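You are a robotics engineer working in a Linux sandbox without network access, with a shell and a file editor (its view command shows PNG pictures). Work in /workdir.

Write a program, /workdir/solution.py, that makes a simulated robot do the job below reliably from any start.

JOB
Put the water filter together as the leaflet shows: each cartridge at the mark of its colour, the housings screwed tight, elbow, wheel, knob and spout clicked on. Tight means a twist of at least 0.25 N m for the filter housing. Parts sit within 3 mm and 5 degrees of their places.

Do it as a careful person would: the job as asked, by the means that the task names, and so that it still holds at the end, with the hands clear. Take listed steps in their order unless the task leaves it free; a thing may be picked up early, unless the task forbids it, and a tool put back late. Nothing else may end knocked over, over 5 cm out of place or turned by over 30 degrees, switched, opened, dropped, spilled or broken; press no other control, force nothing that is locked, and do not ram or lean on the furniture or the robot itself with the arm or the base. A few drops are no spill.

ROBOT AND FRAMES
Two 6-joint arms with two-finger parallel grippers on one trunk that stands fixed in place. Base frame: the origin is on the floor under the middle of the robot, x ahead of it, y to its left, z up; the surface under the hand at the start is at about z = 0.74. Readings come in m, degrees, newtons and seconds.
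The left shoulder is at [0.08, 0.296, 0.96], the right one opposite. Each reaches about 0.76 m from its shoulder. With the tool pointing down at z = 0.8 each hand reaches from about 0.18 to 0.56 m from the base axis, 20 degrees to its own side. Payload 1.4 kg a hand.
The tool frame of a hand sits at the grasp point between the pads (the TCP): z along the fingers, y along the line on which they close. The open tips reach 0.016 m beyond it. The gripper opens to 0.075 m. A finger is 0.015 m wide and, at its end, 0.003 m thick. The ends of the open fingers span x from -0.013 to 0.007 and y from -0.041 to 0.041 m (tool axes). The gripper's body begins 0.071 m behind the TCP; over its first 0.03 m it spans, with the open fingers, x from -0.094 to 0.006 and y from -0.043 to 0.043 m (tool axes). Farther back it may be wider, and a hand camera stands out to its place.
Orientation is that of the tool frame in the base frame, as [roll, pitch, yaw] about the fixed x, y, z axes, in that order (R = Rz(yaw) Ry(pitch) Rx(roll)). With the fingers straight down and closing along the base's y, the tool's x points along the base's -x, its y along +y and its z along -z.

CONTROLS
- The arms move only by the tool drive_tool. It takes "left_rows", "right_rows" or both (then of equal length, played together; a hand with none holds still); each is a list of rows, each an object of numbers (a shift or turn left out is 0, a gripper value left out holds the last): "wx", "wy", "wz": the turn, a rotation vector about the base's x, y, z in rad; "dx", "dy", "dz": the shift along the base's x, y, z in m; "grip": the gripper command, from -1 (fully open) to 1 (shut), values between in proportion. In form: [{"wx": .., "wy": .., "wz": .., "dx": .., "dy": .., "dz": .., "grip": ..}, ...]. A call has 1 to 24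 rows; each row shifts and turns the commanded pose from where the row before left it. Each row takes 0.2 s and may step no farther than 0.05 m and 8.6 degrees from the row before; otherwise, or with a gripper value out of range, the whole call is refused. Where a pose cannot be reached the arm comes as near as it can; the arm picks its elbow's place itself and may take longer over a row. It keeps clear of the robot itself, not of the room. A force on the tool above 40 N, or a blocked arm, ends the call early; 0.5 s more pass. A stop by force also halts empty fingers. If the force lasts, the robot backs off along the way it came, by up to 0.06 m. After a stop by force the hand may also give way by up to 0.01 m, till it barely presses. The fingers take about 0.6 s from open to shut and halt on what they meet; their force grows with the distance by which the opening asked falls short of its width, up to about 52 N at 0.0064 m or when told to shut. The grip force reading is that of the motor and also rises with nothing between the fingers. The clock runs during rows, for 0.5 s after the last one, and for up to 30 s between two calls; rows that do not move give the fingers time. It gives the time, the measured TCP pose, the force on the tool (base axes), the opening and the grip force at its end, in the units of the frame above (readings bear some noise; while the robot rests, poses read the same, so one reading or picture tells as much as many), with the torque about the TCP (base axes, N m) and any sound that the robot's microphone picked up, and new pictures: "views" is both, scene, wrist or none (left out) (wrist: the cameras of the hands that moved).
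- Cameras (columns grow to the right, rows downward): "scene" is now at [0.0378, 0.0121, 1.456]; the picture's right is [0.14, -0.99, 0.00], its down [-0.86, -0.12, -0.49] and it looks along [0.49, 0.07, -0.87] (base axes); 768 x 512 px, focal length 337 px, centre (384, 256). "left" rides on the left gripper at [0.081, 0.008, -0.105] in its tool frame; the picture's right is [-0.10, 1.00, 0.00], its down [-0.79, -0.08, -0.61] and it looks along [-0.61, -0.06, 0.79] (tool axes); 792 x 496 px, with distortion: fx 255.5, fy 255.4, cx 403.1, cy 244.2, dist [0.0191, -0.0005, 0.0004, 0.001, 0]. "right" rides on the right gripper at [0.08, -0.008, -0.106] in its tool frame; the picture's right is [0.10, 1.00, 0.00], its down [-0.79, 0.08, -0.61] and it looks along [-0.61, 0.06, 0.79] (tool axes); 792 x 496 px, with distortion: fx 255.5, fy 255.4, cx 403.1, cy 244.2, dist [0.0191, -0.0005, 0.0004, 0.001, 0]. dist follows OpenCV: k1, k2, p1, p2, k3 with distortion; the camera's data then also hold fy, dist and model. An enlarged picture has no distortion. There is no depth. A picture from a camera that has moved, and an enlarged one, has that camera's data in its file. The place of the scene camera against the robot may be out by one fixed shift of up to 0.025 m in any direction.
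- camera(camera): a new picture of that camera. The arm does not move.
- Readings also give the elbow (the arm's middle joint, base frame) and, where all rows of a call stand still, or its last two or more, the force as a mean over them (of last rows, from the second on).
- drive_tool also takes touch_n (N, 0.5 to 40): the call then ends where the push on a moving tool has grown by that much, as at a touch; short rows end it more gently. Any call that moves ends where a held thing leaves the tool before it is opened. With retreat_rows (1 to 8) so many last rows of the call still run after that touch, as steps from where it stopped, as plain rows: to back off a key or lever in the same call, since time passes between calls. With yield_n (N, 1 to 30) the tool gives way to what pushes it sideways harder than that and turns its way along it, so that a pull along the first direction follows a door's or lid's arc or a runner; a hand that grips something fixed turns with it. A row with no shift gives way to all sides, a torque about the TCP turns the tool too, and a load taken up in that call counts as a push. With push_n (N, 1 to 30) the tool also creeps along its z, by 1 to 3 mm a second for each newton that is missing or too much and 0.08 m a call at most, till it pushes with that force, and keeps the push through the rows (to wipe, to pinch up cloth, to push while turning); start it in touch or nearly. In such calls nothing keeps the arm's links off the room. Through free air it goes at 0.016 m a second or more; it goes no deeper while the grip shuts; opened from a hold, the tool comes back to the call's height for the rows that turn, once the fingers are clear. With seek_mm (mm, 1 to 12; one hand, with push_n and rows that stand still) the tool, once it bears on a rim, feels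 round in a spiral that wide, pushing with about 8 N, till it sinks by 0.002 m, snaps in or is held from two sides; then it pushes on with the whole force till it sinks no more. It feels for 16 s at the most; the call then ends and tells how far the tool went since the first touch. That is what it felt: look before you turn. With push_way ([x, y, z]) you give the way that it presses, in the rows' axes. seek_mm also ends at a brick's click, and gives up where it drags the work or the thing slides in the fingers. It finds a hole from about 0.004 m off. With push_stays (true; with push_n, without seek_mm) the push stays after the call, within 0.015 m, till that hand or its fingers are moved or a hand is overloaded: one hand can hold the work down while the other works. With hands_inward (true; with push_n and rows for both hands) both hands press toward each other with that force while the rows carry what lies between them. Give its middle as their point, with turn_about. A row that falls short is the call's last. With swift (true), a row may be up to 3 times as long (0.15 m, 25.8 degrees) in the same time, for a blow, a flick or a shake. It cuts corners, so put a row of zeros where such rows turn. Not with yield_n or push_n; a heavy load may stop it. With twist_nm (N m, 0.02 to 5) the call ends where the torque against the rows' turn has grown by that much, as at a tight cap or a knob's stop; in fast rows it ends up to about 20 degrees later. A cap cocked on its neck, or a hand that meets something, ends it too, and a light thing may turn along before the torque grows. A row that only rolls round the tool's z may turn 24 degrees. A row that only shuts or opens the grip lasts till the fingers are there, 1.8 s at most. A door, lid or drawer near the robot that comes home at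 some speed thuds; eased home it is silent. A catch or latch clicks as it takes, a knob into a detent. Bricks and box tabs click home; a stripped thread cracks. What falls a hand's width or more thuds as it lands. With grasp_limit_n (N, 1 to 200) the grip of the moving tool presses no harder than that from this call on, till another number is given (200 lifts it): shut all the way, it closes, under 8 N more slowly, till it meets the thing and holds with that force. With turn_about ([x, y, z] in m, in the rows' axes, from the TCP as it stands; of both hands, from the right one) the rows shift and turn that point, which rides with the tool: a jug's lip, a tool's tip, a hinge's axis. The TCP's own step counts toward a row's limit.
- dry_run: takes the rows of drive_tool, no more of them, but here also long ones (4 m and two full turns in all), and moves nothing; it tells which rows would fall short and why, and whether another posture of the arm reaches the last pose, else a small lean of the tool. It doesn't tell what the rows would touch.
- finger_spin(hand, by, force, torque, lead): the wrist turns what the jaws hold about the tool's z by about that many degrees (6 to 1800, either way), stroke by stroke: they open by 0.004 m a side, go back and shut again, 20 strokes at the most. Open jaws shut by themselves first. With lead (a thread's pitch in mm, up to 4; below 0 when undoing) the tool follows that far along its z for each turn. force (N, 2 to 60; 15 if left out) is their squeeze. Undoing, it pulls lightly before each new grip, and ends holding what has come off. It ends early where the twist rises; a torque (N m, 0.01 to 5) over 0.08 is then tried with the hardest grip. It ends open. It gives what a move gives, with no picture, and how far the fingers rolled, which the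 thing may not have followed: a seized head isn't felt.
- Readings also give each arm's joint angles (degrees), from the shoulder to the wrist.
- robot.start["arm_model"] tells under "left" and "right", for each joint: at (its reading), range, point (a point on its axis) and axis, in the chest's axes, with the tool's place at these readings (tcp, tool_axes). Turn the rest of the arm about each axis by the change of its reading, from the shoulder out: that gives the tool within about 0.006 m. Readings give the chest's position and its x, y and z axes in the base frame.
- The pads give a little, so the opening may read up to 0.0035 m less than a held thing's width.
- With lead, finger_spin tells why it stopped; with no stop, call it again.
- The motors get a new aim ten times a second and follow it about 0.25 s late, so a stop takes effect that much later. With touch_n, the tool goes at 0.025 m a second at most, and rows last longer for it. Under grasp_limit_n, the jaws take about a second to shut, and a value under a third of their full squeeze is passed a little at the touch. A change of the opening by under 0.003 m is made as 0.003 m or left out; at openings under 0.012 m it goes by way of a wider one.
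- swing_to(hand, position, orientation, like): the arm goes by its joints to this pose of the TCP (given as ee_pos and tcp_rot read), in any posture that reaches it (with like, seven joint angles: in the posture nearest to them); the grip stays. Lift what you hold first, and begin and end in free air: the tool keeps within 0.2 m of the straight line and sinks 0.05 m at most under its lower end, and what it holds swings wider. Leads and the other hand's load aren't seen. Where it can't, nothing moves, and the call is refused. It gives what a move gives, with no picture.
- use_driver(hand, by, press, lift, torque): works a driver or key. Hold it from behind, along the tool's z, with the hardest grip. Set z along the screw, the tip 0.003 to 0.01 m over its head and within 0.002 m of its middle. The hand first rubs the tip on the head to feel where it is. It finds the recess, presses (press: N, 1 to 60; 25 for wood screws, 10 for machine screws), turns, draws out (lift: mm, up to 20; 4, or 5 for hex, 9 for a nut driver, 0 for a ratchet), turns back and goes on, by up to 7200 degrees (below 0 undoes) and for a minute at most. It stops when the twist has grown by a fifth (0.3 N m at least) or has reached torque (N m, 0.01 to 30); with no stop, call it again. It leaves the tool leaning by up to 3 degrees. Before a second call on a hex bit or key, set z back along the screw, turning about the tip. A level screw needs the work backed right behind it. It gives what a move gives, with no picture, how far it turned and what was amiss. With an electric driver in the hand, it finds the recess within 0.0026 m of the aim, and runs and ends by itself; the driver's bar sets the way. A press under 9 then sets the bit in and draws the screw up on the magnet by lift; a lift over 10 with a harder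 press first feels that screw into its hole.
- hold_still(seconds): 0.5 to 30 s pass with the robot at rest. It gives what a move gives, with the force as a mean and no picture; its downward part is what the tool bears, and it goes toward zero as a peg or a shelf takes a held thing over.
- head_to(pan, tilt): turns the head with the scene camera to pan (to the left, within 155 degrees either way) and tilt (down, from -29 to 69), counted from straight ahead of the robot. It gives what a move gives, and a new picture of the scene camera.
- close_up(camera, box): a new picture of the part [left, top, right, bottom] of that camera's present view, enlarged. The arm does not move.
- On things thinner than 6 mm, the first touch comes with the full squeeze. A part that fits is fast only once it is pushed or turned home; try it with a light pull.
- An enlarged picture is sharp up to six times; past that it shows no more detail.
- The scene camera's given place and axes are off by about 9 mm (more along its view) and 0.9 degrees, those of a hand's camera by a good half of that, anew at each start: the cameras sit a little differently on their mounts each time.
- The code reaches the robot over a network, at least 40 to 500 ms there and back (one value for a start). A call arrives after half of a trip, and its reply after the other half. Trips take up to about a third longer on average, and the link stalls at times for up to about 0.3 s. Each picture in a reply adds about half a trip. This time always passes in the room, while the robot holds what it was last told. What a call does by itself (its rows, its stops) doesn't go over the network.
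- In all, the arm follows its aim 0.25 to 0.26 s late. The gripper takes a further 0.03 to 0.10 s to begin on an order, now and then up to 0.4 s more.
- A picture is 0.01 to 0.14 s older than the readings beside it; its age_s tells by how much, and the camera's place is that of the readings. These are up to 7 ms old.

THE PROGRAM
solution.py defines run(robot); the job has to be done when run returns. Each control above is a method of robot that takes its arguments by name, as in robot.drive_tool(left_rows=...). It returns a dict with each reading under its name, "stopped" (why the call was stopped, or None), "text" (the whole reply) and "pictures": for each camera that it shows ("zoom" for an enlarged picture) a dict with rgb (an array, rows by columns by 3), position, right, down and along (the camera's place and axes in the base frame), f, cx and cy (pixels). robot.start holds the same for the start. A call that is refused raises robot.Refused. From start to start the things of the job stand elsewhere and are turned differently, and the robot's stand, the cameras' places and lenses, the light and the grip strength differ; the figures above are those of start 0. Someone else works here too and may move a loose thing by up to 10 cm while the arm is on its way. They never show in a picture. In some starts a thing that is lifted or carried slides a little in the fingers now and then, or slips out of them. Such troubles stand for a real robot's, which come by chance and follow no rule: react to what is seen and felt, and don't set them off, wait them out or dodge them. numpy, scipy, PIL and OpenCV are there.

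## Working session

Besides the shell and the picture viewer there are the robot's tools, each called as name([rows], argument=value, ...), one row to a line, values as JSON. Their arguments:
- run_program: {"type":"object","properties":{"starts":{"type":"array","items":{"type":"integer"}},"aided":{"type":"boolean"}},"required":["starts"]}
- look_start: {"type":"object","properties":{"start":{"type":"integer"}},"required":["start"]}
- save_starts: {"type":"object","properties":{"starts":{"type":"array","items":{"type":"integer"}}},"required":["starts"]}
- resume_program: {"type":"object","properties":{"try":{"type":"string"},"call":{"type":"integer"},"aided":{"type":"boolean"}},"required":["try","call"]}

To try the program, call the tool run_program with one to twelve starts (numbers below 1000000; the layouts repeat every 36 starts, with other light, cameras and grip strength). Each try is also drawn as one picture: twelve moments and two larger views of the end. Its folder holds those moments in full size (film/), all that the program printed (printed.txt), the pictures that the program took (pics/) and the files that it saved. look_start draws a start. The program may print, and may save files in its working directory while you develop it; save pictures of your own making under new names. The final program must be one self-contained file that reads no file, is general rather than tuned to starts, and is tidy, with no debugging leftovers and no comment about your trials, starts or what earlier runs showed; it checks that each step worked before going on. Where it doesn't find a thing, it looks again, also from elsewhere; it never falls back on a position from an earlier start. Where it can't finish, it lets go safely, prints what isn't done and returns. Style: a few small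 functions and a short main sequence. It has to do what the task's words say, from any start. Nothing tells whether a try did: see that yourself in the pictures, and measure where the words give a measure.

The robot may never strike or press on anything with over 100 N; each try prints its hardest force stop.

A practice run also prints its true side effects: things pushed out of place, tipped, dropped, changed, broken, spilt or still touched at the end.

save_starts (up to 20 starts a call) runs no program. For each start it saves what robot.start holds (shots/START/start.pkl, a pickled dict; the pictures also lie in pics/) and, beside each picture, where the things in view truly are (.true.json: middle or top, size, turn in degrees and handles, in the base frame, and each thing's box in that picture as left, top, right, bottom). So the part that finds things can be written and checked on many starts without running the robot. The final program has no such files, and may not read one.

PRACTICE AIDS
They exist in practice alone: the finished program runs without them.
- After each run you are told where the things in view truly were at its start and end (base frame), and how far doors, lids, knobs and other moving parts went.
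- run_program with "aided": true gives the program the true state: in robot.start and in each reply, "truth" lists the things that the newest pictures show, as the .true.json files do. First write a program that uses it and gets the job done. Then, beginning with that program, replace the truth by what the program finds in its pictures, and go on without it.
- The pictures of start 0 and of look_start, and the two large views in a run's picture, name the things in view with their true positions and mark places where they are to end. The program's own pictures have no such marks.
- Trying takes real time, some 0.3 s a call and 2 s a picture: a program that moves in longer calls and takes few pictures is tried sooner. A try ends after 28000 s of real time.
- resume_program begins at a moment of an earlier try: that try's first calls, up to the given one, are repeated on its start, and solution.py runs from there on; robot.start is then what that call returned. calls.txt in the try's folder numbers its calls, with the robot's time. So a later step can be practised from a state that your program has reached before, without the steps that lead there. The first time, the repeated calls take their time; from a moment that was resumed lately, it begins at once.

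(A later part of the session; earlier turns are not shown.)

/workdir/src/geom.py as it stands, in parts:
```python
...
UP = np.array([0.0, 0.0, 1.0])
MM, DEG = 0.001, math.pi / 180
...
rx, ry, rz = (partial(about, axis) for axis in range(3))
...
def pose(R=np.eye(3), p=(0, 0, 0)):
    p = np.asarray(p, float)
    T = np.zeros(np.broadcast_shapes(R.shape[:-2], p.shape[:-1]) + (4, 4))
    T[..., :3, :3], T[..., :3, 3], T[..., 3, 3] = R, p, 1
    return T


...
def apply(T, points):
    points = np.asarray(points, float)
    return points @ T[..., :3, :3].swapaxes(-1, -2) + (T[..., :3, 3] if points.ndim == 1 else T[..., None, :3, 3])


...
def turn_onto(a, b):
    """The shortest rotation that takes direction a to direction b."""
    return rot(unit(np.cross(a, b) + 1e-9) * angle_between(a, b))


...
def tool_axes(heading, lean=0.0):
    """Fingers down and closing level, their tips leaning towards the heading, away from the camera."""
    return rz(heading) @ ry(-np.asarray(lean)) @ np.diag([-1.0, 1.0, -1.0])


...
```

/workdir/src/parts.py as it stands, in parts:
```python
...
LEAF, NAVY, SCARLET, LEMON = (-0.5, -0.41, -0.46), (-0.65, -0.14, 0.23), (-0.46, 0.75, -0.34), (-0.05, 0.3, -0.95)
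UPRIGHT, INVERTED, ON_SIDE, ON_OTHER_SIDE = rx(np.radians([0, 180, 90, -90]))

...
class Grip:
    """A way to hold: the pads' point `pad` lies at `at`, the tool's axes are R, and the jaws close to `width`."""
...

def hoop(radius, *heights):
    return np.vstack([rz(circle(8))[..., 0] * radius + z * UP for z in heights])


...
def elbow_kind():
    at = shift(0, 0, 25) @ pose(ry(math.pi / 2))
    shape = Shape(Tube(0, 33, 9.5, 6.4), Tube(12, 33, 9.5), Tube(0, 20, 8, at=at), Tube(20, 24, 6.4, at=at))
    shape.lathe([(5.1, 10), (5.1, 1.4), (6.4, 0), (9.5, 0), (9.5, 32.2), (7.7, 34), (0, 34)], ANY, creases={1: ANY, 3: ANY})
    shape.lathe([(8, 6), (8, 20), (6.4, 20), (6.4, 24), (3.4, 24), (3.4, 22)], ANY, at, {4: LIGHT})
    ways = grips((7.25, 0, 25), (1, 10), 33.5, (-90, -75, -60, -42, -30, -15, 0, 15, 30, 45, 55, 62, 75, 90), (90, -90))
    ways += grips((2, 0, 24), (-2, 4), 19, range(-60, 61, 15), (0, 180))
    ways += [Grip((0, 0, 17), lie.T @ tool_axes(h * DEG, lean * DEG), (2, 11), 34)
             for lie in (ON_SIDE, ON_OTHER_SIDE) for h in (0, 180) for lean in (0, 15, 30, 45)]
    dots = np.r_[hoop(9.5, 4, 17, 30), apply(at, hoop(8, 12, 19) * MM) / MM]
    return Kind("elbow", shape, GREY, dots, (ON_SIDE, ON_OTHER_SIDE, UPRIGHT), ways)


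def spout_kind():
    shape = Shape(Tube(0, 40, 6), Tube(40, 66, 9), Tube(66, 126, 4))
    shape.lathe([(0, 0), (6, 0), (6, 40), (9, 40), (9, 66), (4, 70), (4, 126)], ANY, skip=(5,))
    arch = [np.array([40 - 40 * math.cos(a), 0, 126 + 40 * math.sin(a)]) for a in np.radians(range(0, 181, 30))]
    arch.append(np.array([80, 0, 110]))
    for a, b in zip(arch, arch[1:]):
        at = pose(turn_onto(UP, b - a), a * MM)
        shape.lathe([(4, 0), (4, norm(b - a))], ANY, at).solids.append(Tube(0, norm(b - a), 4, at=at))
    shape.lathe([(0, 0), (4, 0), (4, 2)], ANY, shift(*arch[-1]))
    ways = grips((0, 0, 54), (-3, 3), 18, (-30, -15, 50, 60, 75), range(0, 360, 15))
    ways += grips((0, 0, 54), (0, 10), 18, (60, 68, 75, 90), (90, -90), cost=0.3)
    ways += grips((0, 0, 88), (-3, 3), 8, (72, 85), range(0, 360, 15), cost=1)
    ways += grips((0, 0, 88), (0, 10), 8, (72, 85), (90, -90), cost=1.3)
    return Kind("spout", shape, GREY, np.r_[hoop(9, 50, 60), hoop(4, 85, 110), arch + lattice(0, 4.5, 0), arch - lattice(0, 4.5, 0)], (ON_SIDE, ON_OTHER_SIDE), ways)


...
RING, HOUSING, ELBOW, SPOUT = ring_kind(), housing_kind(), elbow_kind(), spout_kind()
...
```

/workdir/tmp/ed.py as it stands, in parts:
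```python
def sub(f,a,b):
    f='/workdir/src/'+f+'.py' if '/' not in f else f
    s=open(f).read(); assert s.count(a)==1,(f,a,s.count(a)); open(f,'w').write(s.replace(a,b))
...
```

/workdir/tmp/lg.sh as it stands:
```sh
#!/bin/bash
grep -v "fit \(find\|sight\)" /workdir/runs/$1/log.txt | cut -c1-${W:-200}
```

View /workdir/tmp/m.png

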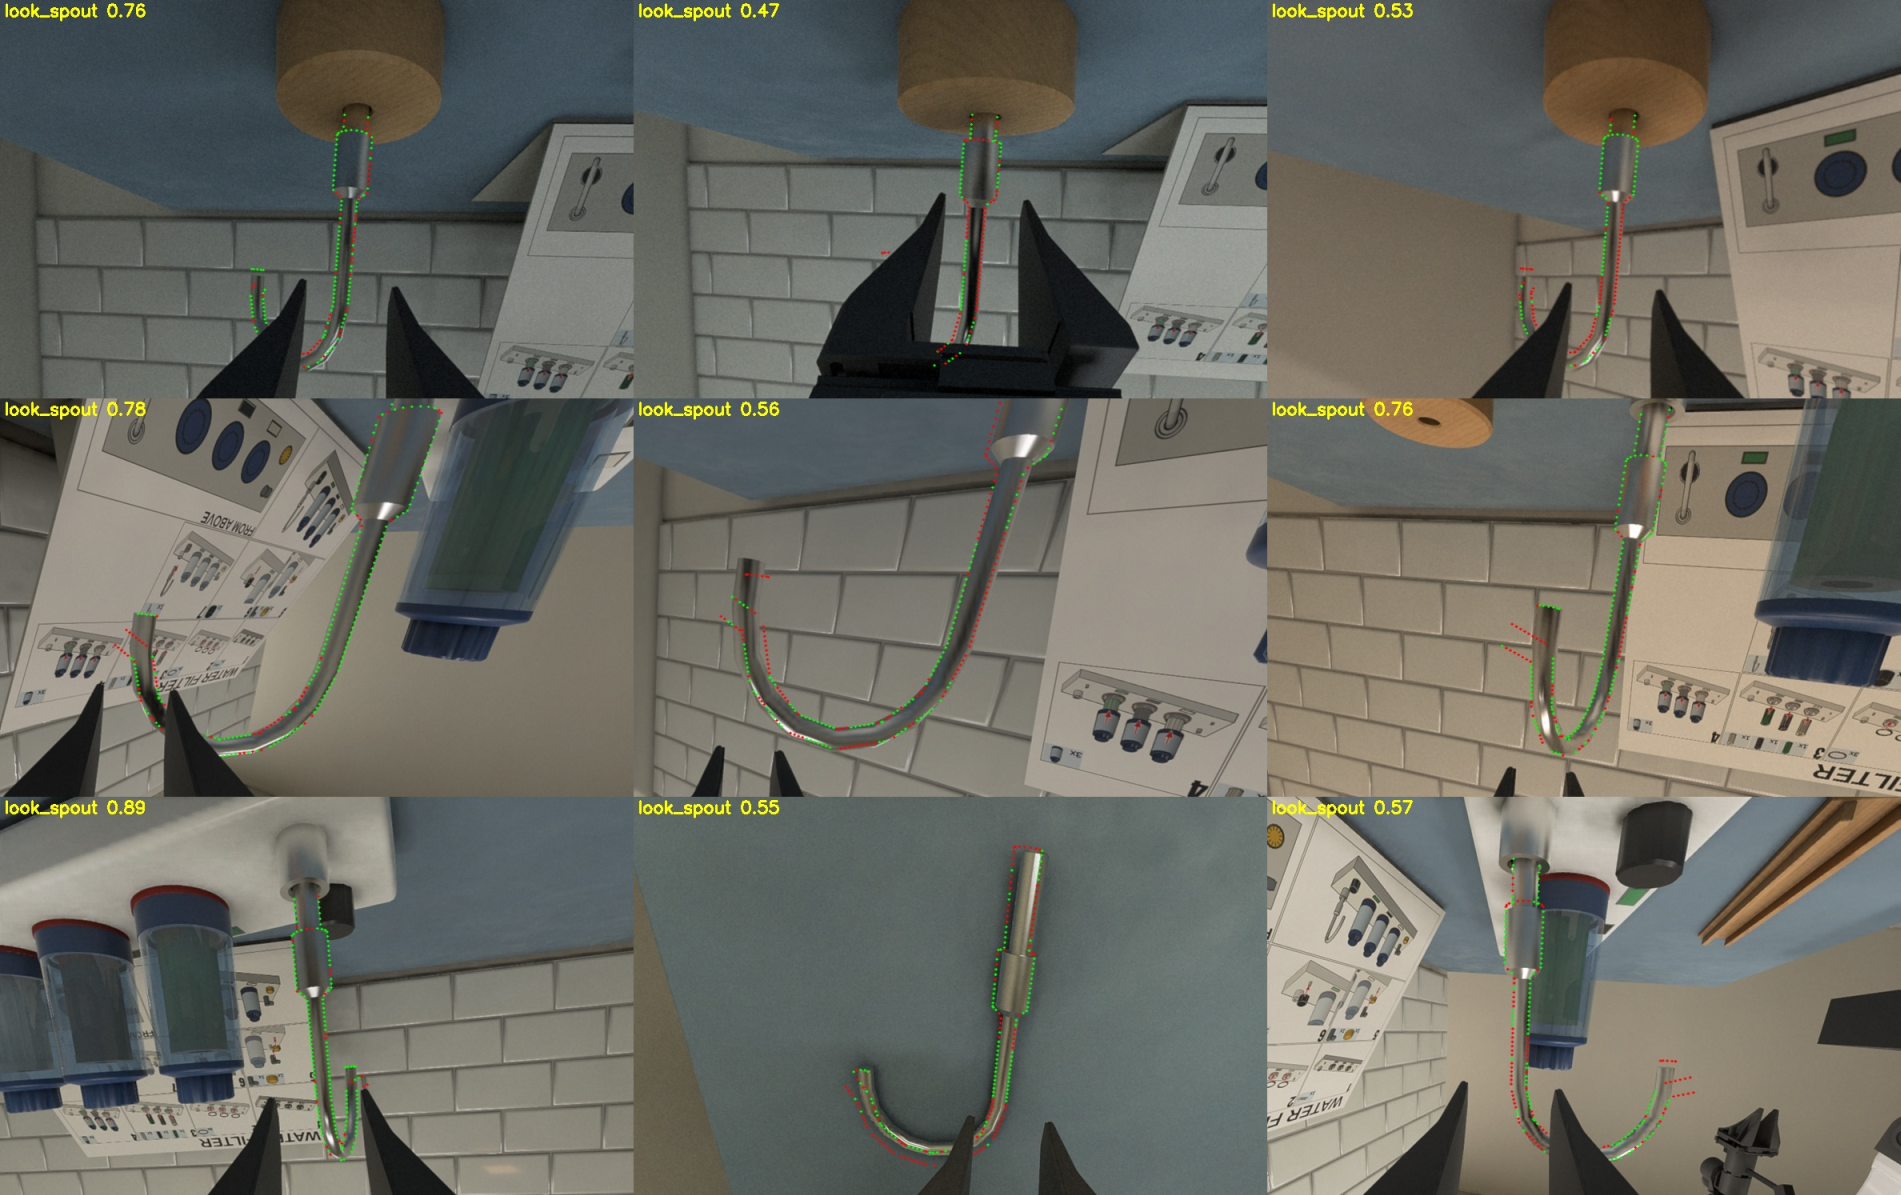

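```bash
cd /workdir && for s in 216 217 218 219 220 221 222 223 224 225; do echo "== $s"; W=170 tmp/lg.sh 030_start$s | awk '/STEP 9 /{f=1} /STEP 10 /{f=0} f' | grep "take\|bring\|SETB\|look_in_hand\|fit look elbow" | cut -c1-150 ; done; python - <<'E'
import json,glob
for n in range(0,12):
    for t in json.load(open(f'/workdir/shots/{n}/pics/000_scene.true.json'))['things']:
        if 'elbow' in t['name']: print(n,t)
E
```

```text
== 216
[880 1330s] take elbow left h90 l0 [ 0.  0. 17.]
[883 1345s]   fit look elbow share 0.84 n 146 at [381.19 429.77 749.64] step [ 0.03 -0.75  0.05] [-0.01 -0.03  1.06] sd [0.08 0.32 0.82]
[885 1348s]   fit look elbow share 0.92 n 141 at [381.27 429.99 749.81] step [0.04 0.13 0.18] [ 0.03 -0.03 -0.33] sd [0.08 0.34 0.6 ]
[891 1358s] bring False h-30 l-0 [0.37 0.01 0.75]
[894 1366s]   fit look_in_hand elbow share 0.88 n 123 at [376.86  11.75 779.82] step [ 0.5  -0.42  0.88] [ 0.02 -0.24 -0.5 ] sd [0.3  0.26 0.54]
[894 1366s]   fit look_in_hand elbow share 0.95 n 121 at [376.98  11.7  779.58] step [ 0.76 -0.55  0.78] [-3.02 -4.57  0.16] sd [0.3  0.29 0.56]
[911 1385s]   fit look elbow share 0.79 n 140 at [375.96   7.33 750.33] step [ 0.43 -2.18  0.86] [-0.1   0.05 -0.78] sd [0.28 0.22 0.77]
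[911 1385s] take elbow right h59 l48 [ 7.25  0.   25.  ]
[917 1403s]   fit look elbow share 0.76 n 110 at [373.05   4.4  750.16] step [-2.6  -3.35 -0.22] [ 0.01 -0.18  1.65] sd [0.67 1.18 0.76]
[919 1405s]   fit look elbow share 0.72 n 79 at [372.31   4.41 749.66] step [-0.64 -0.12 -0.54] [ 0.02 -0.13  0.51] sd [0.51 1.01 0.39]
[924 1414s] bring False h-60 l-42 [ 0.35 -0.16  0.74]
[927 1423s]   fit look_in_hand elbow share 0.56 n 86 at [ 353.93 -164.35  768.26] step [-0.48 -0.24 -0.11] [-0.37  0.09  0.22] sd [0.14 0.23 0.84]
[927 1423s]   fit look_in_hand elbow share 0.92 n 78 at [ 352.91 -160.9   763.3 ] step [-0.24  0.76 -5.12] [5.44 3.05 1.  ] sd [0.15 0.23 1.42]
[941 1441s]   fit look elbow share 0.76 n 101 at [ 355.41 -167.35  740.12] step [ 1.51 -4.52  0.12] [0.2  0.11 0.21] sd [0.16 0.17 1.08]
[941 1441s] take elbow left h-60 l30 [ 7.25  0.   25.  ]
[946 1457s]   fit look elbow share 0.89 n 123 at [ 357.07 -170.21  740.25] step [ 1.64 -2.86  0.13] [0.18 0.04 0.58] sd [0.42 0.76 0.82]
[948 1460s]   fit look elbow share 0.91 n 127 at [ 357.12 -170.13  740.13] step [ 0.05  0.07 -0.11] [0.06 0.01 0.  ] sd [0.34 0.63 0.48]
[955 1470s] bring True h-13 l30 [0.59 0.32 0.77]
[960 1479s]   fit look_in_hand elbow share 0.96 n 108 at [588.28 316.24 822.09] step [-0.53 -0.08  0.15] [-0.39  0.35 -0.22] sd [0.67 0.21 0.31]
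[960 1479s]   fit look_in_hand elbow share 0.96 n 109 at [587.53 316.46 822.36] step [-1.11  0.09  0.42] [-0.24  0.81 -0.05] sd [1.06 0.29 0.49]
== 217
[875 1382s] take elbow left h-62 l-29 [ 7.25  0.   25.  ]
[879 1394s]   fit look elbow share 0.93 n 137 at [370.33 417.66 750.96] step [-2.04  0.79  0.45] [ 0.   -0.08 -0.17] sd [0.09 0.1  0.9 ]
[881 1397s]   fit look elbow share 0.86 n 134 at [370.88 417.54 751.07] step [ 0.49 -0.12  0.14] [-0.1  -0.1  -0.19] sd [0.09 0.09 0.74]
[889 1409s] bring True h8 l61 [ 0.61 -0.05  0.77]
[894 1418s]   fit look_in_hand elbow share 0.86 n 110 at [609.09 -52.53 815.76] step [-0.07 -0.25 -0.64] [-0.35 -0.44  0.03] sd [0.63 0.15 0.11]
[894 1418s]   fit look_in_hand elbow share 0.95 n 126 at [607.9  -52.72 815.51] step [-0.47 -0.33 -0.89] [-0.61  1.47  0.13] sd [0.84 0.18 0.1 ]
== 218
[925 1456s] take elbow left h9 l0 [ 0.  0. 17.]
[928 1474s]   fit look elbow share 0.72 n 142 at [374.01 361.48 750.12] step [-1.29  0.96  0.12] [-0.01  0.06 -0.91] sd [0.32 0.08 0.83]
[930 1477s]   fit look elbow share 0.85 n 140 at [374.11 360.88 749.99] step [ 0.01 -0.57 -0.12] [-0.05 -0.02 -0.3 ] sd [0.32 0.08 0.64]
[935 1486s] bring False h-30 l0 [0.33 0.11 0.75]
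[937 1489s]   fit look_in_hand elbow share 0.92 n 124 at [335.44 111.97 779.04] step [-0.18  0.19  0.31] [-0.06 -0.21 -0.51] sd [0.29 0.25 0.57]
[937 1489s]   fit look_in_hand elbow share 0.98 n 122 at [335.49 112.   778.94] step [-0.03  0.18  0.37] [-3.18 -4.7   0.01] sd [0.28 0.25 0.56]
[952 1507s]   fit look elbow share 0.80 n 143 at [333.8  110.04 749.73] step [-0.71 -0.56  0.25] [-0.01  0.05 -0.1 ] sd [0.27 0.2  0.77]
[952 1507s] take elbow right h60 l48 [ 7.25  0.   25.  ]
[958 1525s]   fit look elbow share 0.68 n 107 at [333.94 106.61 749.4 ] step [ 0.35 -3.7  -0.37] [ 0.02 -0.12  1.12] sd [0.69 1.24 0.81]
[960 1527s]   fit look elbow share 0.66 n 105 at [335.35 105.53 749.05] step [ 1.39 -1.06 -0.39] [ 0.05 -0.08 -0.08] sd [0.53 0.95 0.36]
[965 1536s] bring False h-60 l-42 [ 0.31 -0.04  0.74]
[968 1546s]   fit look_in_hand elbow share 0.56 n 85 at [315.08 -44.22 767.26] step [-0.28 -0.03 -0.06] [-0.19 -0.42  0.12] sd [0.15 0.24 0.87]
[968 1546s]   fit look_in_hand elbow share 0.76 n 80 at [312.56 -39.02 762.62] step [-0.26  1.2  -5.26] [9.96 5.85 1.66] sd [0.15 0.26 1.66]
[982 1566s]   fit look elbow share 0.90 n 100 at [315.56 -49.39 740.22] step [ 3.4  -6.04  0.22] [0.12 0.09 0.35] sd [0.18 0.18 0.96]
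[982 1566s] take elbow left h-60 l15 [ 7.25  0.   25.  ]
[988 1583s]   fit look elbow share 0.90 n 109 at [313.63 -49.59 740.38] step [-1.9  -0.13  0.13] [-0.19  0.15  0.14] sd [0.29 0.55 0.94]
[990 1586s]   fit look elbow share 0.86 n 115 at [313.4  -49.35 740.41] step [-0.24  0.22  0.04] [ 0.02 -0.03 -0.11] sd [0.28 0.5  0.66]
[998 1598s] bring True h5 l15 [0.56 0.3  0.78]
[1002 1604s]   fit look_in_hand elbow share 0.93 n 97 at [557.93 304.33 820.02] step [0.12 0.12 0.42] [-0.54 -0.11  0.33] sd [0.6  0.11 0.51]
[1002 1604s]   fit look_in_hand elbow share 0.95 n 98 at [557.76 304.34 820.26] step [-0.16  0.11  0.66] [-0.5  -0.28  0.51] sd [1.09 0.16 0.91]
== 219
[845 1482s] take elbow left h79 l1 [ 0.  0. 17.]
[850 1513s]   fit look elbow share 0.77 n 144 at [420.29 307.4  749.43] step [-1.16 -1.4   0.03] [0.04 0.   0.7 ] sd [0.12 0.27 0.75]
[852 1516s]   fit look elbow share 0.83 n 139 at [419.87 307.77 749.25] step [-0.4   0.4  -0.19] [ 0.04 -0.02  0.12] sd [0.11 0.3  0.6 ]
[857 1526s] bring False h-90 l-0 [0.5  0.29 0.75]
[860 1535s]   fit look_in_hand elbow share 0.92 n 122 at [497.16 292.7  779.28] step [ 0.   -0.6   0.15] [-0.2   0.34  0.1 ] sd [0.15 0.32 0.5 ]
[860 1535s]   fit look_in_hand elbow share 0.97 n 118 at [497.07 292.04 778.12] step [-0.09 -1.39 -0.87] [-4.23  0.64  0.57] sd [0.19 0.38 0.58]
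[877 1558s]   fit look elbow share 0.86 n 142 at [495.35 293.58 749.44] step [-0.22  1.57 -0.05] [-0.02  0.04 -0.48] sd [0.08 0.3  0.73]
[877 1558s] take elbow left h-0 l48 [ 7.25  0.   25.  ]
[880 1565s]   fit look elbow share 0.59 n 111 at [491.93 293.42 749.11] step [-3.44 -0.2  -0.35] [-0.07 -0.04  0.13] sd [1.21 0.16 0.69]
[882 1569s]   fit look elbow share 0.65 n 106 at [492.19 293.16 748.72] step [ 0.14 -0.53 -0.43] [-0.2  -0.07  0.94] sd [1.02 0.17 0.33]
[887 1579s] bring False h120 l-42 [0.39 0.44 0.74]
[890 1588s]   fit look_in_hand elbow share 0.70 n 87 at [384.22 443.2  766.53] step [ 0.09  0.21 -0.09] [0.06 0.17 0.4 ] sd [0.16 0.14 0.83]
[890 1588s]   fit look_in_hand elbow share 0.93 n 84 at [384.94 441.49 763.68] step [ 0.13 -0.31 -3.  ] [-3.19 -1.63  1.62] sd [0.14 0.14 1.16]
[905 1609s]   fit look elbow share 0.88 n 100 at [386.41 446.27 740.21] step [-1.21  2.99  0.23] [-0.21  0.1   2.56] sd [0.14 0.14 0.97]
[905 1609s] take elbow left h33 l45 [ 2.  0. 24.]
[909 1618s]   fit look elbow share 0.99 n 140 at [387.32 446.83 739.49] step [ 0.83  0.53 -0.75] [ 0.2 -0.2 -0.3] sd [0.65 0.37 0.51]
[911 1622s]   fit look elbow share 0.95 n 151 at [387.11 448.29 739.22] step [-0.18  1.42 -0.26] [0.06 0.06 0.18] sd [0.6  0.35 0.28]
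[917 1633s] bring True h-90 l45 [0.56 0.11 0.77]
[922 1641s]   fit look_in_hand elbow share 0.87 n 128 at [564.57 116.27 815.91] step [0.01 0.32 0.16] [-0.12  0.23 -0.07] sd [0.16 0.56 0.14]
[922 1641s]   fit look_in_hand elbow share 0.90 n 124 at [564.71 114.88 815.31] step [-0.   -1.38 -0.42] [ 0.6  -0.13  0.07] sd [0.24 0.88 0.23]
== 220
[930 1244s] take elbow left h-48 l49 [ 7.25  0.   25.  ]
[934 1264s]   fit look elbow share 0.74 n 116 at [346.47 263.59 750.02] step [-0.66  1.84  0.35] [-0.17  0.06  0.3 ] sd [0.8  0.99 0.69]
[936 1268s]   fit look elbow share 0.68 n 111 at [346.9  263.16 750.58] step [ 0.21 -0.51  0.54] [-0.12  0.19  0.76] sd [0.65 0.79 0.31]
[941 1277s] bring False h-60 l-42 [0.27 0.46 0.74]
[944 1285s]   fit look_in_hand elbow share 0.69 n 87 at [273.97 455.07 765.36] step [-0.01 -0.34 -0.29] [0.15 0.25 0.34] sd [0.17 0.14 0.81]
[944 1285s]   fit look_in_hand elbow share 0.95 n 81 at [272.98 457.39 763.97] step [-0.26  0.34 -1.7 ] [4.44 2.12 1.83] sd [0.18 0.15 1.23]
[958 1300s]   fit look elbow share 0.92 n 103 at [272.32 454.44 740.69] step [-0.64 -1.9   0.67] [-0.    0.14  3.26] sd [0.16 0.14 0.96]
[958 1300s] take elbow left h33 l-15 [ 2.  0. 24.]
[961 1307s]   fit look elbow share 0.81 n 104 at [272.43 454.3  741.09] step [ 0.17 -0.11  0.37] [-0.04  0.24  0.1 ] sd [0.23 0.13 1.  ]
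[963 1309s]   fit look elbow share 0.93 n 107 at [272.87 454.99 741.55] step [0.43 0.71 0.45] [-0.    0.06  0.24] sd [0.25 0.13 0.77]
[968 1316s] bring True h87 l-15 [0.52 0.33 0.77]
[972 1320s]   fit look_in_hand elbow share 0.91 n 77 at [516.63 336.52 816.23] step [ 0.11 -0.04 -0.03] [-0.45  0.18 -0.31] sd [0.15 0.37 0.65]
[972 1320s]   fit look_in_hand elbow share 0.92 n 76 at [516.65 336.56 815.81] step [ 0.19  0.31 -0.48] [-1.2   0.31 -0.24] sd [0.21 0.55 0.96]
== 221
[889 1230s] take elbow left h-34 l44 [ 0.  0. 17.]
[895 1256s]   fit look elbow share 0.71 n 135 at [672.79 273.66 750.66] step [-0.21 -0.27  0.67] [ 0.   -0.38 -1.57] sd [0.74 0.57 0.65]
[897 1258s]   fit look elbow share 0.76 n 132 at [673.14 274.14 750.73] step [ 0.3   0.56 -0.02] [ 0.02 -0.35 -0.3 ] sd [0.71 0.56 0.37]
[903 1267s] bring False h-30 l45 [0.49 0.49 0.75]
[905 1270s]   fit look_in_hand elbow share 0.75 n 120 at [495.53 489.67 778.19] step [-0.13 -0.24  0.21] [-0.07 -1.05 -0.17] sd [0.65 0.41 0.21]
[905 1270s]   fit look_in_hand elbow share 0.99 n 115 at [497.37 488.62 777.71] step [ 2.03 -1.42  0.12] [-2.43 -3.29  1.14] sd [0.78 0.43 0.2 ]
[921 1287s]   fit look elbow share 0.64 n 143 at [496.04 495.18 750.04] step [-1.74  2.9   0.51] [-0.07 -0.17  1.03] sd [0.65 0.43 0.56]
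[921 1287s] take elbow left h61 l48 [ 7.25  0.   25.  ]
[924 1294s]   fit look elbow share 0.60 n 111 at [495.41 494.85 750.29] step [-0.57 -0.42  0.24] [ 0.01 -0.06  0.34] sd [0.68 1.08 0.74]
[926 1296s]   fit look elbow share 0.65 n 106 at [494.33 496.16 751.09] step [-0.89  1.08  0.78] [-0.16 -0.19  0.95] sd [0.51 0.88 0.36]
[933 1306s] bring False h120 l-42 [0.41 0.48 0.74]
[936 1313s]   fit look_in_hand elbow share 0.72 n 87 at [405.3  486.19 767.29] step [-0.09  0.34 -0.29] [0.05 0.27 0.49] sd [0.16 0.22 0.82]
[936 1313s]   fit look_in_hand elbow share 0.88 n 86 at [406.4  484.39 766.89] step [ 0.12  0.05 -0.78] [-3.89 -1.99  1.78] sd [0.16 0.18 1.11]
[952 1330s]   fit look elbow share 0.91 n 102 at [405.   485.78 740.58] step [-1.76  3.33  0.55] [ 0.17 -0.16  0.68] sd [0.15 0.16 1.05]
[952 1330s] take elbow left h31 l45 [ 2.  0. 24.]
[956 1338s]   fit look elbow share 0.97 n 142 at [405.37 486.21 740.84] step [0.29 0.5  0.24] [-0.02 -0.17 -0.56] sd [0.75 0.41 0.6 ]
[958 1341s]   fit look elbow share 0.93 n 153 at [404.73 487.73 741.  ] step [-0.57  1.51  0.19] [-0.03  0.19  0.19] sd [0.67 0.36 0.34]
[965 1350s] bring True h-76 l45 [0.58 0.17 0.77]
[970 1357s]   fit look_in_hand elbow share 0.88 n 121 at [585.31 167.78 817.98] step [-0.08  0.09  1.18] [-0.39 -0.03  0.16] sd [0.19 0.56 0.13]
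[970 1357s]   fit look_in_hand elbow share 0.82 n 116 at [585.29 167.93 818.05] step [-0.14  0.27  1.25] [-0.47 -0.1   0.21] sd [0.28 0.95 0.27]
== 222
[828 1089s] take elbow left h-18 l14 [ 0.  0. 17.]
[834 1115s]   fit look elbow share 0.74 n 127 at [581.52 285.09 749.74] step [ 0.15 -2.23  0.05] [-0.05  0.03 -0.08] sd [0.5  0.22 0.84]
[836 1118s]   fit look elbow share 0.78 n 124 at [581.75 285.32 749.52] step [ 0.22  0.24 -0.21] [ 0.02 -0.02  0.01] sd [0.48 0.22 0.58]
[841 1125s] bring False h0 l15 [0.39 0.34 0.75]
[843 1128s]   fit look_in_hand elbow share 0.88 n 106 at [393.47 341.21 777.1 ] step [ 0.24 -0.09 -0.34] [0.03 0.46 0.16] sd [0.6  0.12 0.52]
[843 1128s]   fit look_in_hand elbow share 0.89 n 103 at [393.28 341.15 777.36] step [ 0.06 -0.16 -0.1 ] [0.03 3.35 0.17] sd [0.73 0.1  0.62]
[859 1143s]   fit look elbow share 0.76 n 129 at [391.67 343.06 749.29] step [-0.54 -0.21 -0.2 ] [ 0.02 -0.02  0.01] sd [0.58 0.14 0.78]
[859 1143s] take elbow left h90 l-28 [ 7.25  0.   25.  ]
[862 1150s]   fit look elbow share 0.86 n 137 at [391.1  340.96 750.22] step [-0.54 -2.11  0.92] [ 0.04  0.09 -0.11] sd [0.07 0.09 0.87]
[864 1152s]   fit look elbow share 0.91 n 137 at [391.44 340.32 750.52] step [ 0.44 -0.69  0.3 ] [ 0.02  0.07 -0.36] sd [0.07 0.09 0.7 ]
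[869 1160s] bring True h-5 l62 [ 0.53 -0.16  0.78]
[874 1170s]   fit look_in_hand elbow share 0.94 n 110 at [ 525.7  -158.03  818.3 ] step [ 0.02 -0.24  0.  ] [-0.01  0.05  0.03] sd [0.59 0.12 0.09]
[874 1170s]   fit look_in_hand elbow share 0.95 n 110 at [ 525.65 -158.03  818.29] step [ 0.01 -0.25 -0.01] [0.03 0.11 0.09] sd [0.78 0.15 0.11]
== 223
[810 1080s] take elbow right h85 l30 [ 0.  0. 17.]
[813 1096s]   fit look elbow share 0.80 n 135 at [395.15 169.85 749.74] step [-0.92  0.88  0.07] [ 0.07 -0.16  0.07] sd [0.08 0.75 0.74]
[815 1098s]   fit look elbow share 0.78 n 137 at [394.45 170.1  749.95] step [-0.64  0.35  0.29] [ 0.03 -0.3   0.36] sd [0.07 0.65 0.46]
[821 1107s] bring False h-0 l30 [ 0.49 -0.28  0.75]
[824 1114s]   fit look_in_hand elbow share 0.69 n 122 at [ 484.85 -280.05  778.67] step [-0.15 -0.17  0.14] [ 0.28 -0.36 -0.29] sd [0.67 0.14 0.35]
[824 1114s]   fit look_in_hand elbow share 0.92 n 118 at [ 486.15 -280.04  778.28] step [ 1.18 -0.16 -0.3 ] [ 0.65 -3.73  0.06] sd [0.77 0.18 0.4 ]
[841 1132s]   fit look elbow share 0.77 n 137 at [ 488.33 -284.39  749.46] step [-1.1  -0.3  -0.01] [-0.11 -0.    0.9 ] sd [0.66 0.09 0.71]
[841 1132s] take elbow right h-89 l-28 [ 7.25  0.   25.  ]
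[844 1139s]   fit look elbow share 0.76 n 141 at [ 487.09 -283.74  750.33] step [-1.09  0.59  0.87] [-0.02 -0.07  0.53] sd [0.07 0.1  0.89]
[846 1141s]   fit look elbow share 0.81 n 135 at [ 487.09 -281.88  750.67] step [0.02 1.85 0.33] [ 0.   -0.08  0.04] sd [0.08 0.08 0.7 ]
[852 1150s] bring True h-2 l62 [ 0.53 -0.19  0.78]
[857 1158s]   fit look_in_hand elbow share 0.96 n 111 at [ 532.99 -193.52  816.32] step [ 0.    0.17 -0.28] [ 0.67 -0.15  0.12] sd [0.62 0.1  0.08]
[857 1158s]   fit look_in_hand elbow share 0.99 n 111 at [ 533.22 -193.49  816.36] step [ 0.09  0.14 -0.26] [ 0.8  -0.57  0.3 ] sd [0.81 0.1  0.11]
== 224
[814 1372s] take elbow left h-96 l-36 [ 7.25  0.   25.  ]
[818 1395s]   fit look elbow share 0.92 n 139 at [428.32 502.55 750.75] step [-1.09  1.78  0.47] [-0.08 -0.12 -0.86] sd [0.07 0.19 0.85]
[820 1398s]   fit look elbow share 0.90 n 141 at [428.64 502.41 750.88] step [ 0.31 -0.13  0.15] [-0.11 -0.09 -0.04] sd [0.06 0.15 0.68]
[825 1408s] bring False h-0 l55 [0.44 0.39 0.74]
[828 1416s]   fit look_in_hand elbow share 0.95 n 120 at [439.19 387.46 763.78] step [-0.07  0.28 -1.96] [ 1.09 -0.02  0.05] sd [0.58 0.11 0.12]
[828 1416s]   fit look_in_hand elbow share 0.94 n 119 at [439.38 387.51 763.82] step [-0.14  0.21 -1.97] [ 1.34 -0.76  0.41] sd [0.73 0.11 0.15]
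[842 1437s]   fit look elbow share 0.97 n 131 at [444.13 388.44 740.62] step [-0.17  0.29  0.61] [0.07 0.1  2.66] sd [0.75 0.06 0.39]
[842 1437s] take elbow left h-87 l-15 [ 2.  0. 24.]
[846 1446s]   fit look elbow share 0.90 n 103 at [443.62 388.13 740.8 ] step [-0.49 -0.35  0.17] [ 0.11  0.1  -0.03] sd [0.1  0.19 0.97]
[848 1450s]   fit look elbow share 0.91 n 104 at [443.85 388.44 740.81] step [0.21 0.3  0.  ] [ 0.03 -0.02 -0.15] sd [0.08 0.21 0.75]
[856 1462s] bring True h88 l-15 [0.5  0.27 0.77]
[861 1472s]   fit look_in_hand elbow share 0.92 n 78 at [501.27 272.09 816.52] step [-0.17 -0.6  -0.28] [-0.6  -0.18  0.7 ] sd [0.14 0.32 0.65]
[861 1472s]   fit look_in_hand elbow share 0.91 n 76 at [501.16 271.86 817.92] step [-0.46 -1.61  1.16] [ 1.29 -0.61  0.74] sd [0.21 0.54 1.1 ]
== 225
[808 1033s] take elbow left h-20 l-1 [ 0.  0. 17.]
[813 1057s]   fit look elbow share 0.96 n 130 at [417.97 451.85 750.18] step [ 0.65 -0.81  0.54] [0.1  0.07 0.56] sd [0.31 0.15 0.86]
[815 1059s]   fit look elbow share 0.86 n 131 at [417.76 452.   750.65] step [-0.19  0.13  0.52] [ 0.18 -0.01 -0.12] sd [0.32 0.16 0.65]
[823 1069s] bring False h30 l0 [0.34 0.42 0.75]
[825 1072s]   fit look_in_hand elbow share 0.83 n 105 at [342.84 422.26 775.88] step [ 0.41  0.41 -0.15] [-0.46  0.29  0.42] sd [0.4  0.21 0.6 ]
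[825 1072s]   fit look_in_hand elbow share 0.93 n 106 at [342.18 422.06 776.9 ] step [-0.15  0.29  1.14] [-1.37  3.82 -0.24] sd [0.48 0.26 0.75]
[841 1088s]   fit look elbow share 0.81 n 129 at [340.31 421.44 750.58] step [1.49 0.64 1.09] [0.01 0.06 0.7 ] sd [0.37 0.21 0.8 ]
[841 1088s] take elbow left h121 l-35 [ 7.25  0.   25.  ]
[844 1094s]   fit look elbow share 0.86 n 141 at [339.55 420.04 751.4 ] step [-0.76 -1.39  0.81] [-0.05  0.15  0.01] sd [0.1  0.14 0.9 ]
[846 1096s]   fit look elbow share 0.85 n 140 at [340.31 418.9  751.89] step [ 0.78 -1.14  0.49] [-0.01  0.14 -0.08] sd [0.09 0.1  0.71]
[851 1104s] bring True h-16 l55 [ 0.47 -0.04  0.78]
[856 1113s]   fit look_in_hand elbow share 0.98 n 116 at [471.35 -35.03 816.5 ] step [-0.11  0.26  0.03] [-0.16 -0.16  0.15] sd [0.57 0.19 0.08]
[856 1113s]   fit look_in_hand elbow share 0.99 n 120 at [473.19 -35.55 816.76] step [-0.44  0.35  0.19] [-1.54 -5.02  0.28] sd [0.83 0.27 0.09]
0 {'name': 'inlet elbow', 'centre': [0.411, 0.426, 0.749], 'size': [0.034, 0.019, 0.034], 'yaw': 93.0, 'tilt': 90, 'foot_top_z': [0.738, 0.76], 'box': [235, 233, 253, 249]}
1 {'name': 'inlet elbow', 'centre': [0.358, 0.401, 0.749], 'size': [0.034, 0.019, 0.034], 'yaw': 28.0, 'tilt': 90, 'foot_top_z': [0.738, 0.76], 'box': [251, 246, 268, 261]}
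2 {'name': 'inlet elbow', 'centre': [0.359, 0.351, 0.749], 'size': [0.034, 0.019, 0.034], 'yaw': 9.0, 'tilt': 90, 'foot_top_z': [0.738, 0.76], 'box': [239, 298, 255, 312]}
3 {'name': 'inlet elbow', 'centre': [0.435, 0.301, 0.749], 'size': [0.034, 0.019, 0.034], 'yaw': 80.0, 'tilt': 90, 'foot_top_z': [0.738, 0.76], 'box': [232, 259, 249, 274]}
4 {'name': 'inlet elbow', 'centre': [0.349, 0.272, 0.749], 'size': [0.034, 0.019, 0.034], 'yaw': -138.0, 'tilt': 90, 'foot_top_z': [0.738, 0.76], 'box': [304, 235, 323, 251]}
5 {'name': 'inlet elbow', 'centre': [0.65, 0.269, 0.749], 'size': [0.034, 0.019, 0.034], 'yaw': -35.0, 'tilt': 90, 'foot_top_z': [0.738, 0.76], 'box': [235, 226, 251, 241]}
6 {'name': 'inlet elbow', 'centre': [0.59, 0.298, 0.749], 'size': [0.034, 0.019, 0.034], 'yaw': 162.0, 'tilt': 90, 'foot_top_z': [0.738, 0.76], 'box': [193, 244, 205, 258]}
7 {'name': 'inlet elbow', 'centre': [0.405, 0.164, 0.749], 'size': [0.034, 0.019, 0.034], 'yaw': 85.0, 'tilt': 90, 'foot_top_z': [0.738, 0.76], 'box': [272, 281, 286, 296]}
8 {'name': 'inlet elbow', 'centre': [0.4, 0.496, 0.749], 'size': [0.034, 0.019, 0.034], 'yaw': -6.0, 'tilt': 90, 'foot_top_z': [0.738, 0.76], 'box': [188, 278, 205, 291]}
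9 {'name': 'inlet elbow', 'centre': [0.431, 0.464, 0.749], 'size': [0.034, 0.019, 0.034], 'yaw': 160.0, 'tilt': 90, 'foot_top_z': [0.738, 0.76], 'box': [203, 251, 220, 267]}
10 {'name': 'inlet elbow', 'centre': [0.34, 0.476, 0.749], 'size': [0.034, 0.019, 0.034], 'yaw': -10.0, 'tilt': 90, 'foot_top_z': [0.738, 0.76], 'box': [196, 242, 214, 259]}
11 {'name': 'inlet elbow', 'centre': [0.43, 0.474, 0.749], 'size': [0.034, 0.019, 0.034], 'yaw': -149.0, 'tilt': 90, 'foot_top_z': [0.738, 0.76], 'box': [228, 266, 243, 278]}
```

```bash
cd /workdir && cp -r src src_bak4 && cat tmp/ed.py && python - <<'E'
exec(open('tmp/ed.py').read())
sub('src/parts.py','''    ways += [Grip((0, 0, 17), lie.T @ tool_axes(h * DEG, lean * DEG), (2, 11), 34)
             for lie in (ON_SIDE, ON_OTHER_SIDE) for h in (0, 180) for lean in (0, 15, 30, 45)]
''','''    lies = on_flanks(-0.08, 0)
    ways += [Grip((0, 0, 17), lie.T @ tool_axes(h * DEG, lean * DEG), (2, 11), 34)
             for lie in lies for h in (0, 180) for lean in (0, 15, 30, 45)]
''')
sub('src/parts.py','dots, (ON_SIDE, ON_OTHER_SIDE, UPRIGHT), ways)','dots, (*lies, UPRIGHT), ways)')
sub('src/parts.py','''def hoop(''','''def on_flanks(along_x, along_z):
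    """The two ways in which a flat thing lies, sloping by so much along its x and z as it gets thinner."""
    return [rx(side * math.pi / 2) @ turn_onto(np.array([along_x, side, along_z]), np.array([0, side, 0])) for side in (1, -1)]


def hoop(''')
sub('src/parts.py','UPRIGHT, INVERTED, ON_SIDE, ON_OTHER_SIDE = rx(np.radians([0, 180, 90, -90]))','UPRIGHT, INVERTED, ON_SIDE = rx(np.radians([0, 180, 90]))')
sub('src/parts.py','(ON_SIDE, ON_OTHER_SIDE), ways)','on_flanks(-0.045, -0.032), ways)')
sub('src/parts.py','at = pose(turn_onto(UP, b - a), a * MM)','at = pose(ry(math.atan2(*(b - a)[::2])), a * MM)')
E
cat > tmp/t60.py <<'E'
exec(open('/workdir/tmp/dev.py').read())
for lie in ELBOW.lies[:2]: print(lie, apply(lie,np.array([[0,0,25],[24,0,25]])*MM)/MM)
for lie in SPOUT.lies[:2]: print(lie, apply(lie,np.array([[0,0,66],[80,0,110],[40,0,166]])*MM)/MM)
E
python tmp/t60.py
```

```text
def sub(f,a,b):
    f='/workdir/src/'+f+'.py' if '/' not in f else f
    s=open(f).read(); assert s.count(a)==1,(f,a,s.count(a)); open(f,'w').write(s.replace(a,b))
def between(f,a,b,new):
    f='/workdir/src/'+f+'.py' if '/' not in f else f
    s=open(f).read(); i=s.index(a); j=s.index(b,i) if b else len(s); open(f,'w').write(s[:i]+new+s[j:])
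[[ 1.    0.08  0.   -0.01]
 [ 0.   -0.   -1.    0.02]
 [-0.08  1.   -0.    0.01]
 [ 0.    0.    0.    1.  ]] [[-7.23 -8.5   9.57]
 [16.7  -8.5   7.66]]
[[ 1.   -0.08  0.   -0.01]
 [-0.    0.    1.   -0.02]
 [-0.08 -1.    0.    0.01]
 [ 0.    0.    0.    1.  ]] [[-7.23  8.5   9.57]
 [16.7   8.5   7.66]]
[[ 1.    0.04 -0.   -0.04]
 [ 0.   -0.03 -1.    0.08]
 [-0.04  1.   -0.03  0.01]
 [ 0.    0.    0.    1.  ]] [[-37.45  18.9    9.9 ]
 [ 42.44 -25.02   4.9 ]
 [  2.44 -81.02   4.91]]
[[ 1.   -0.04 -0.   -0.04]
 [-0.   -0.03  1.   -0.08]
 [-0.04 -1.   -0.03  0.01]
 [ 0.    0.    0.    1.  ]] [[-37.45 -18.9    9.9 ]
 [ 42.44  25.02   4.9 ]
 [  2.44  81.02   4.91]]
```

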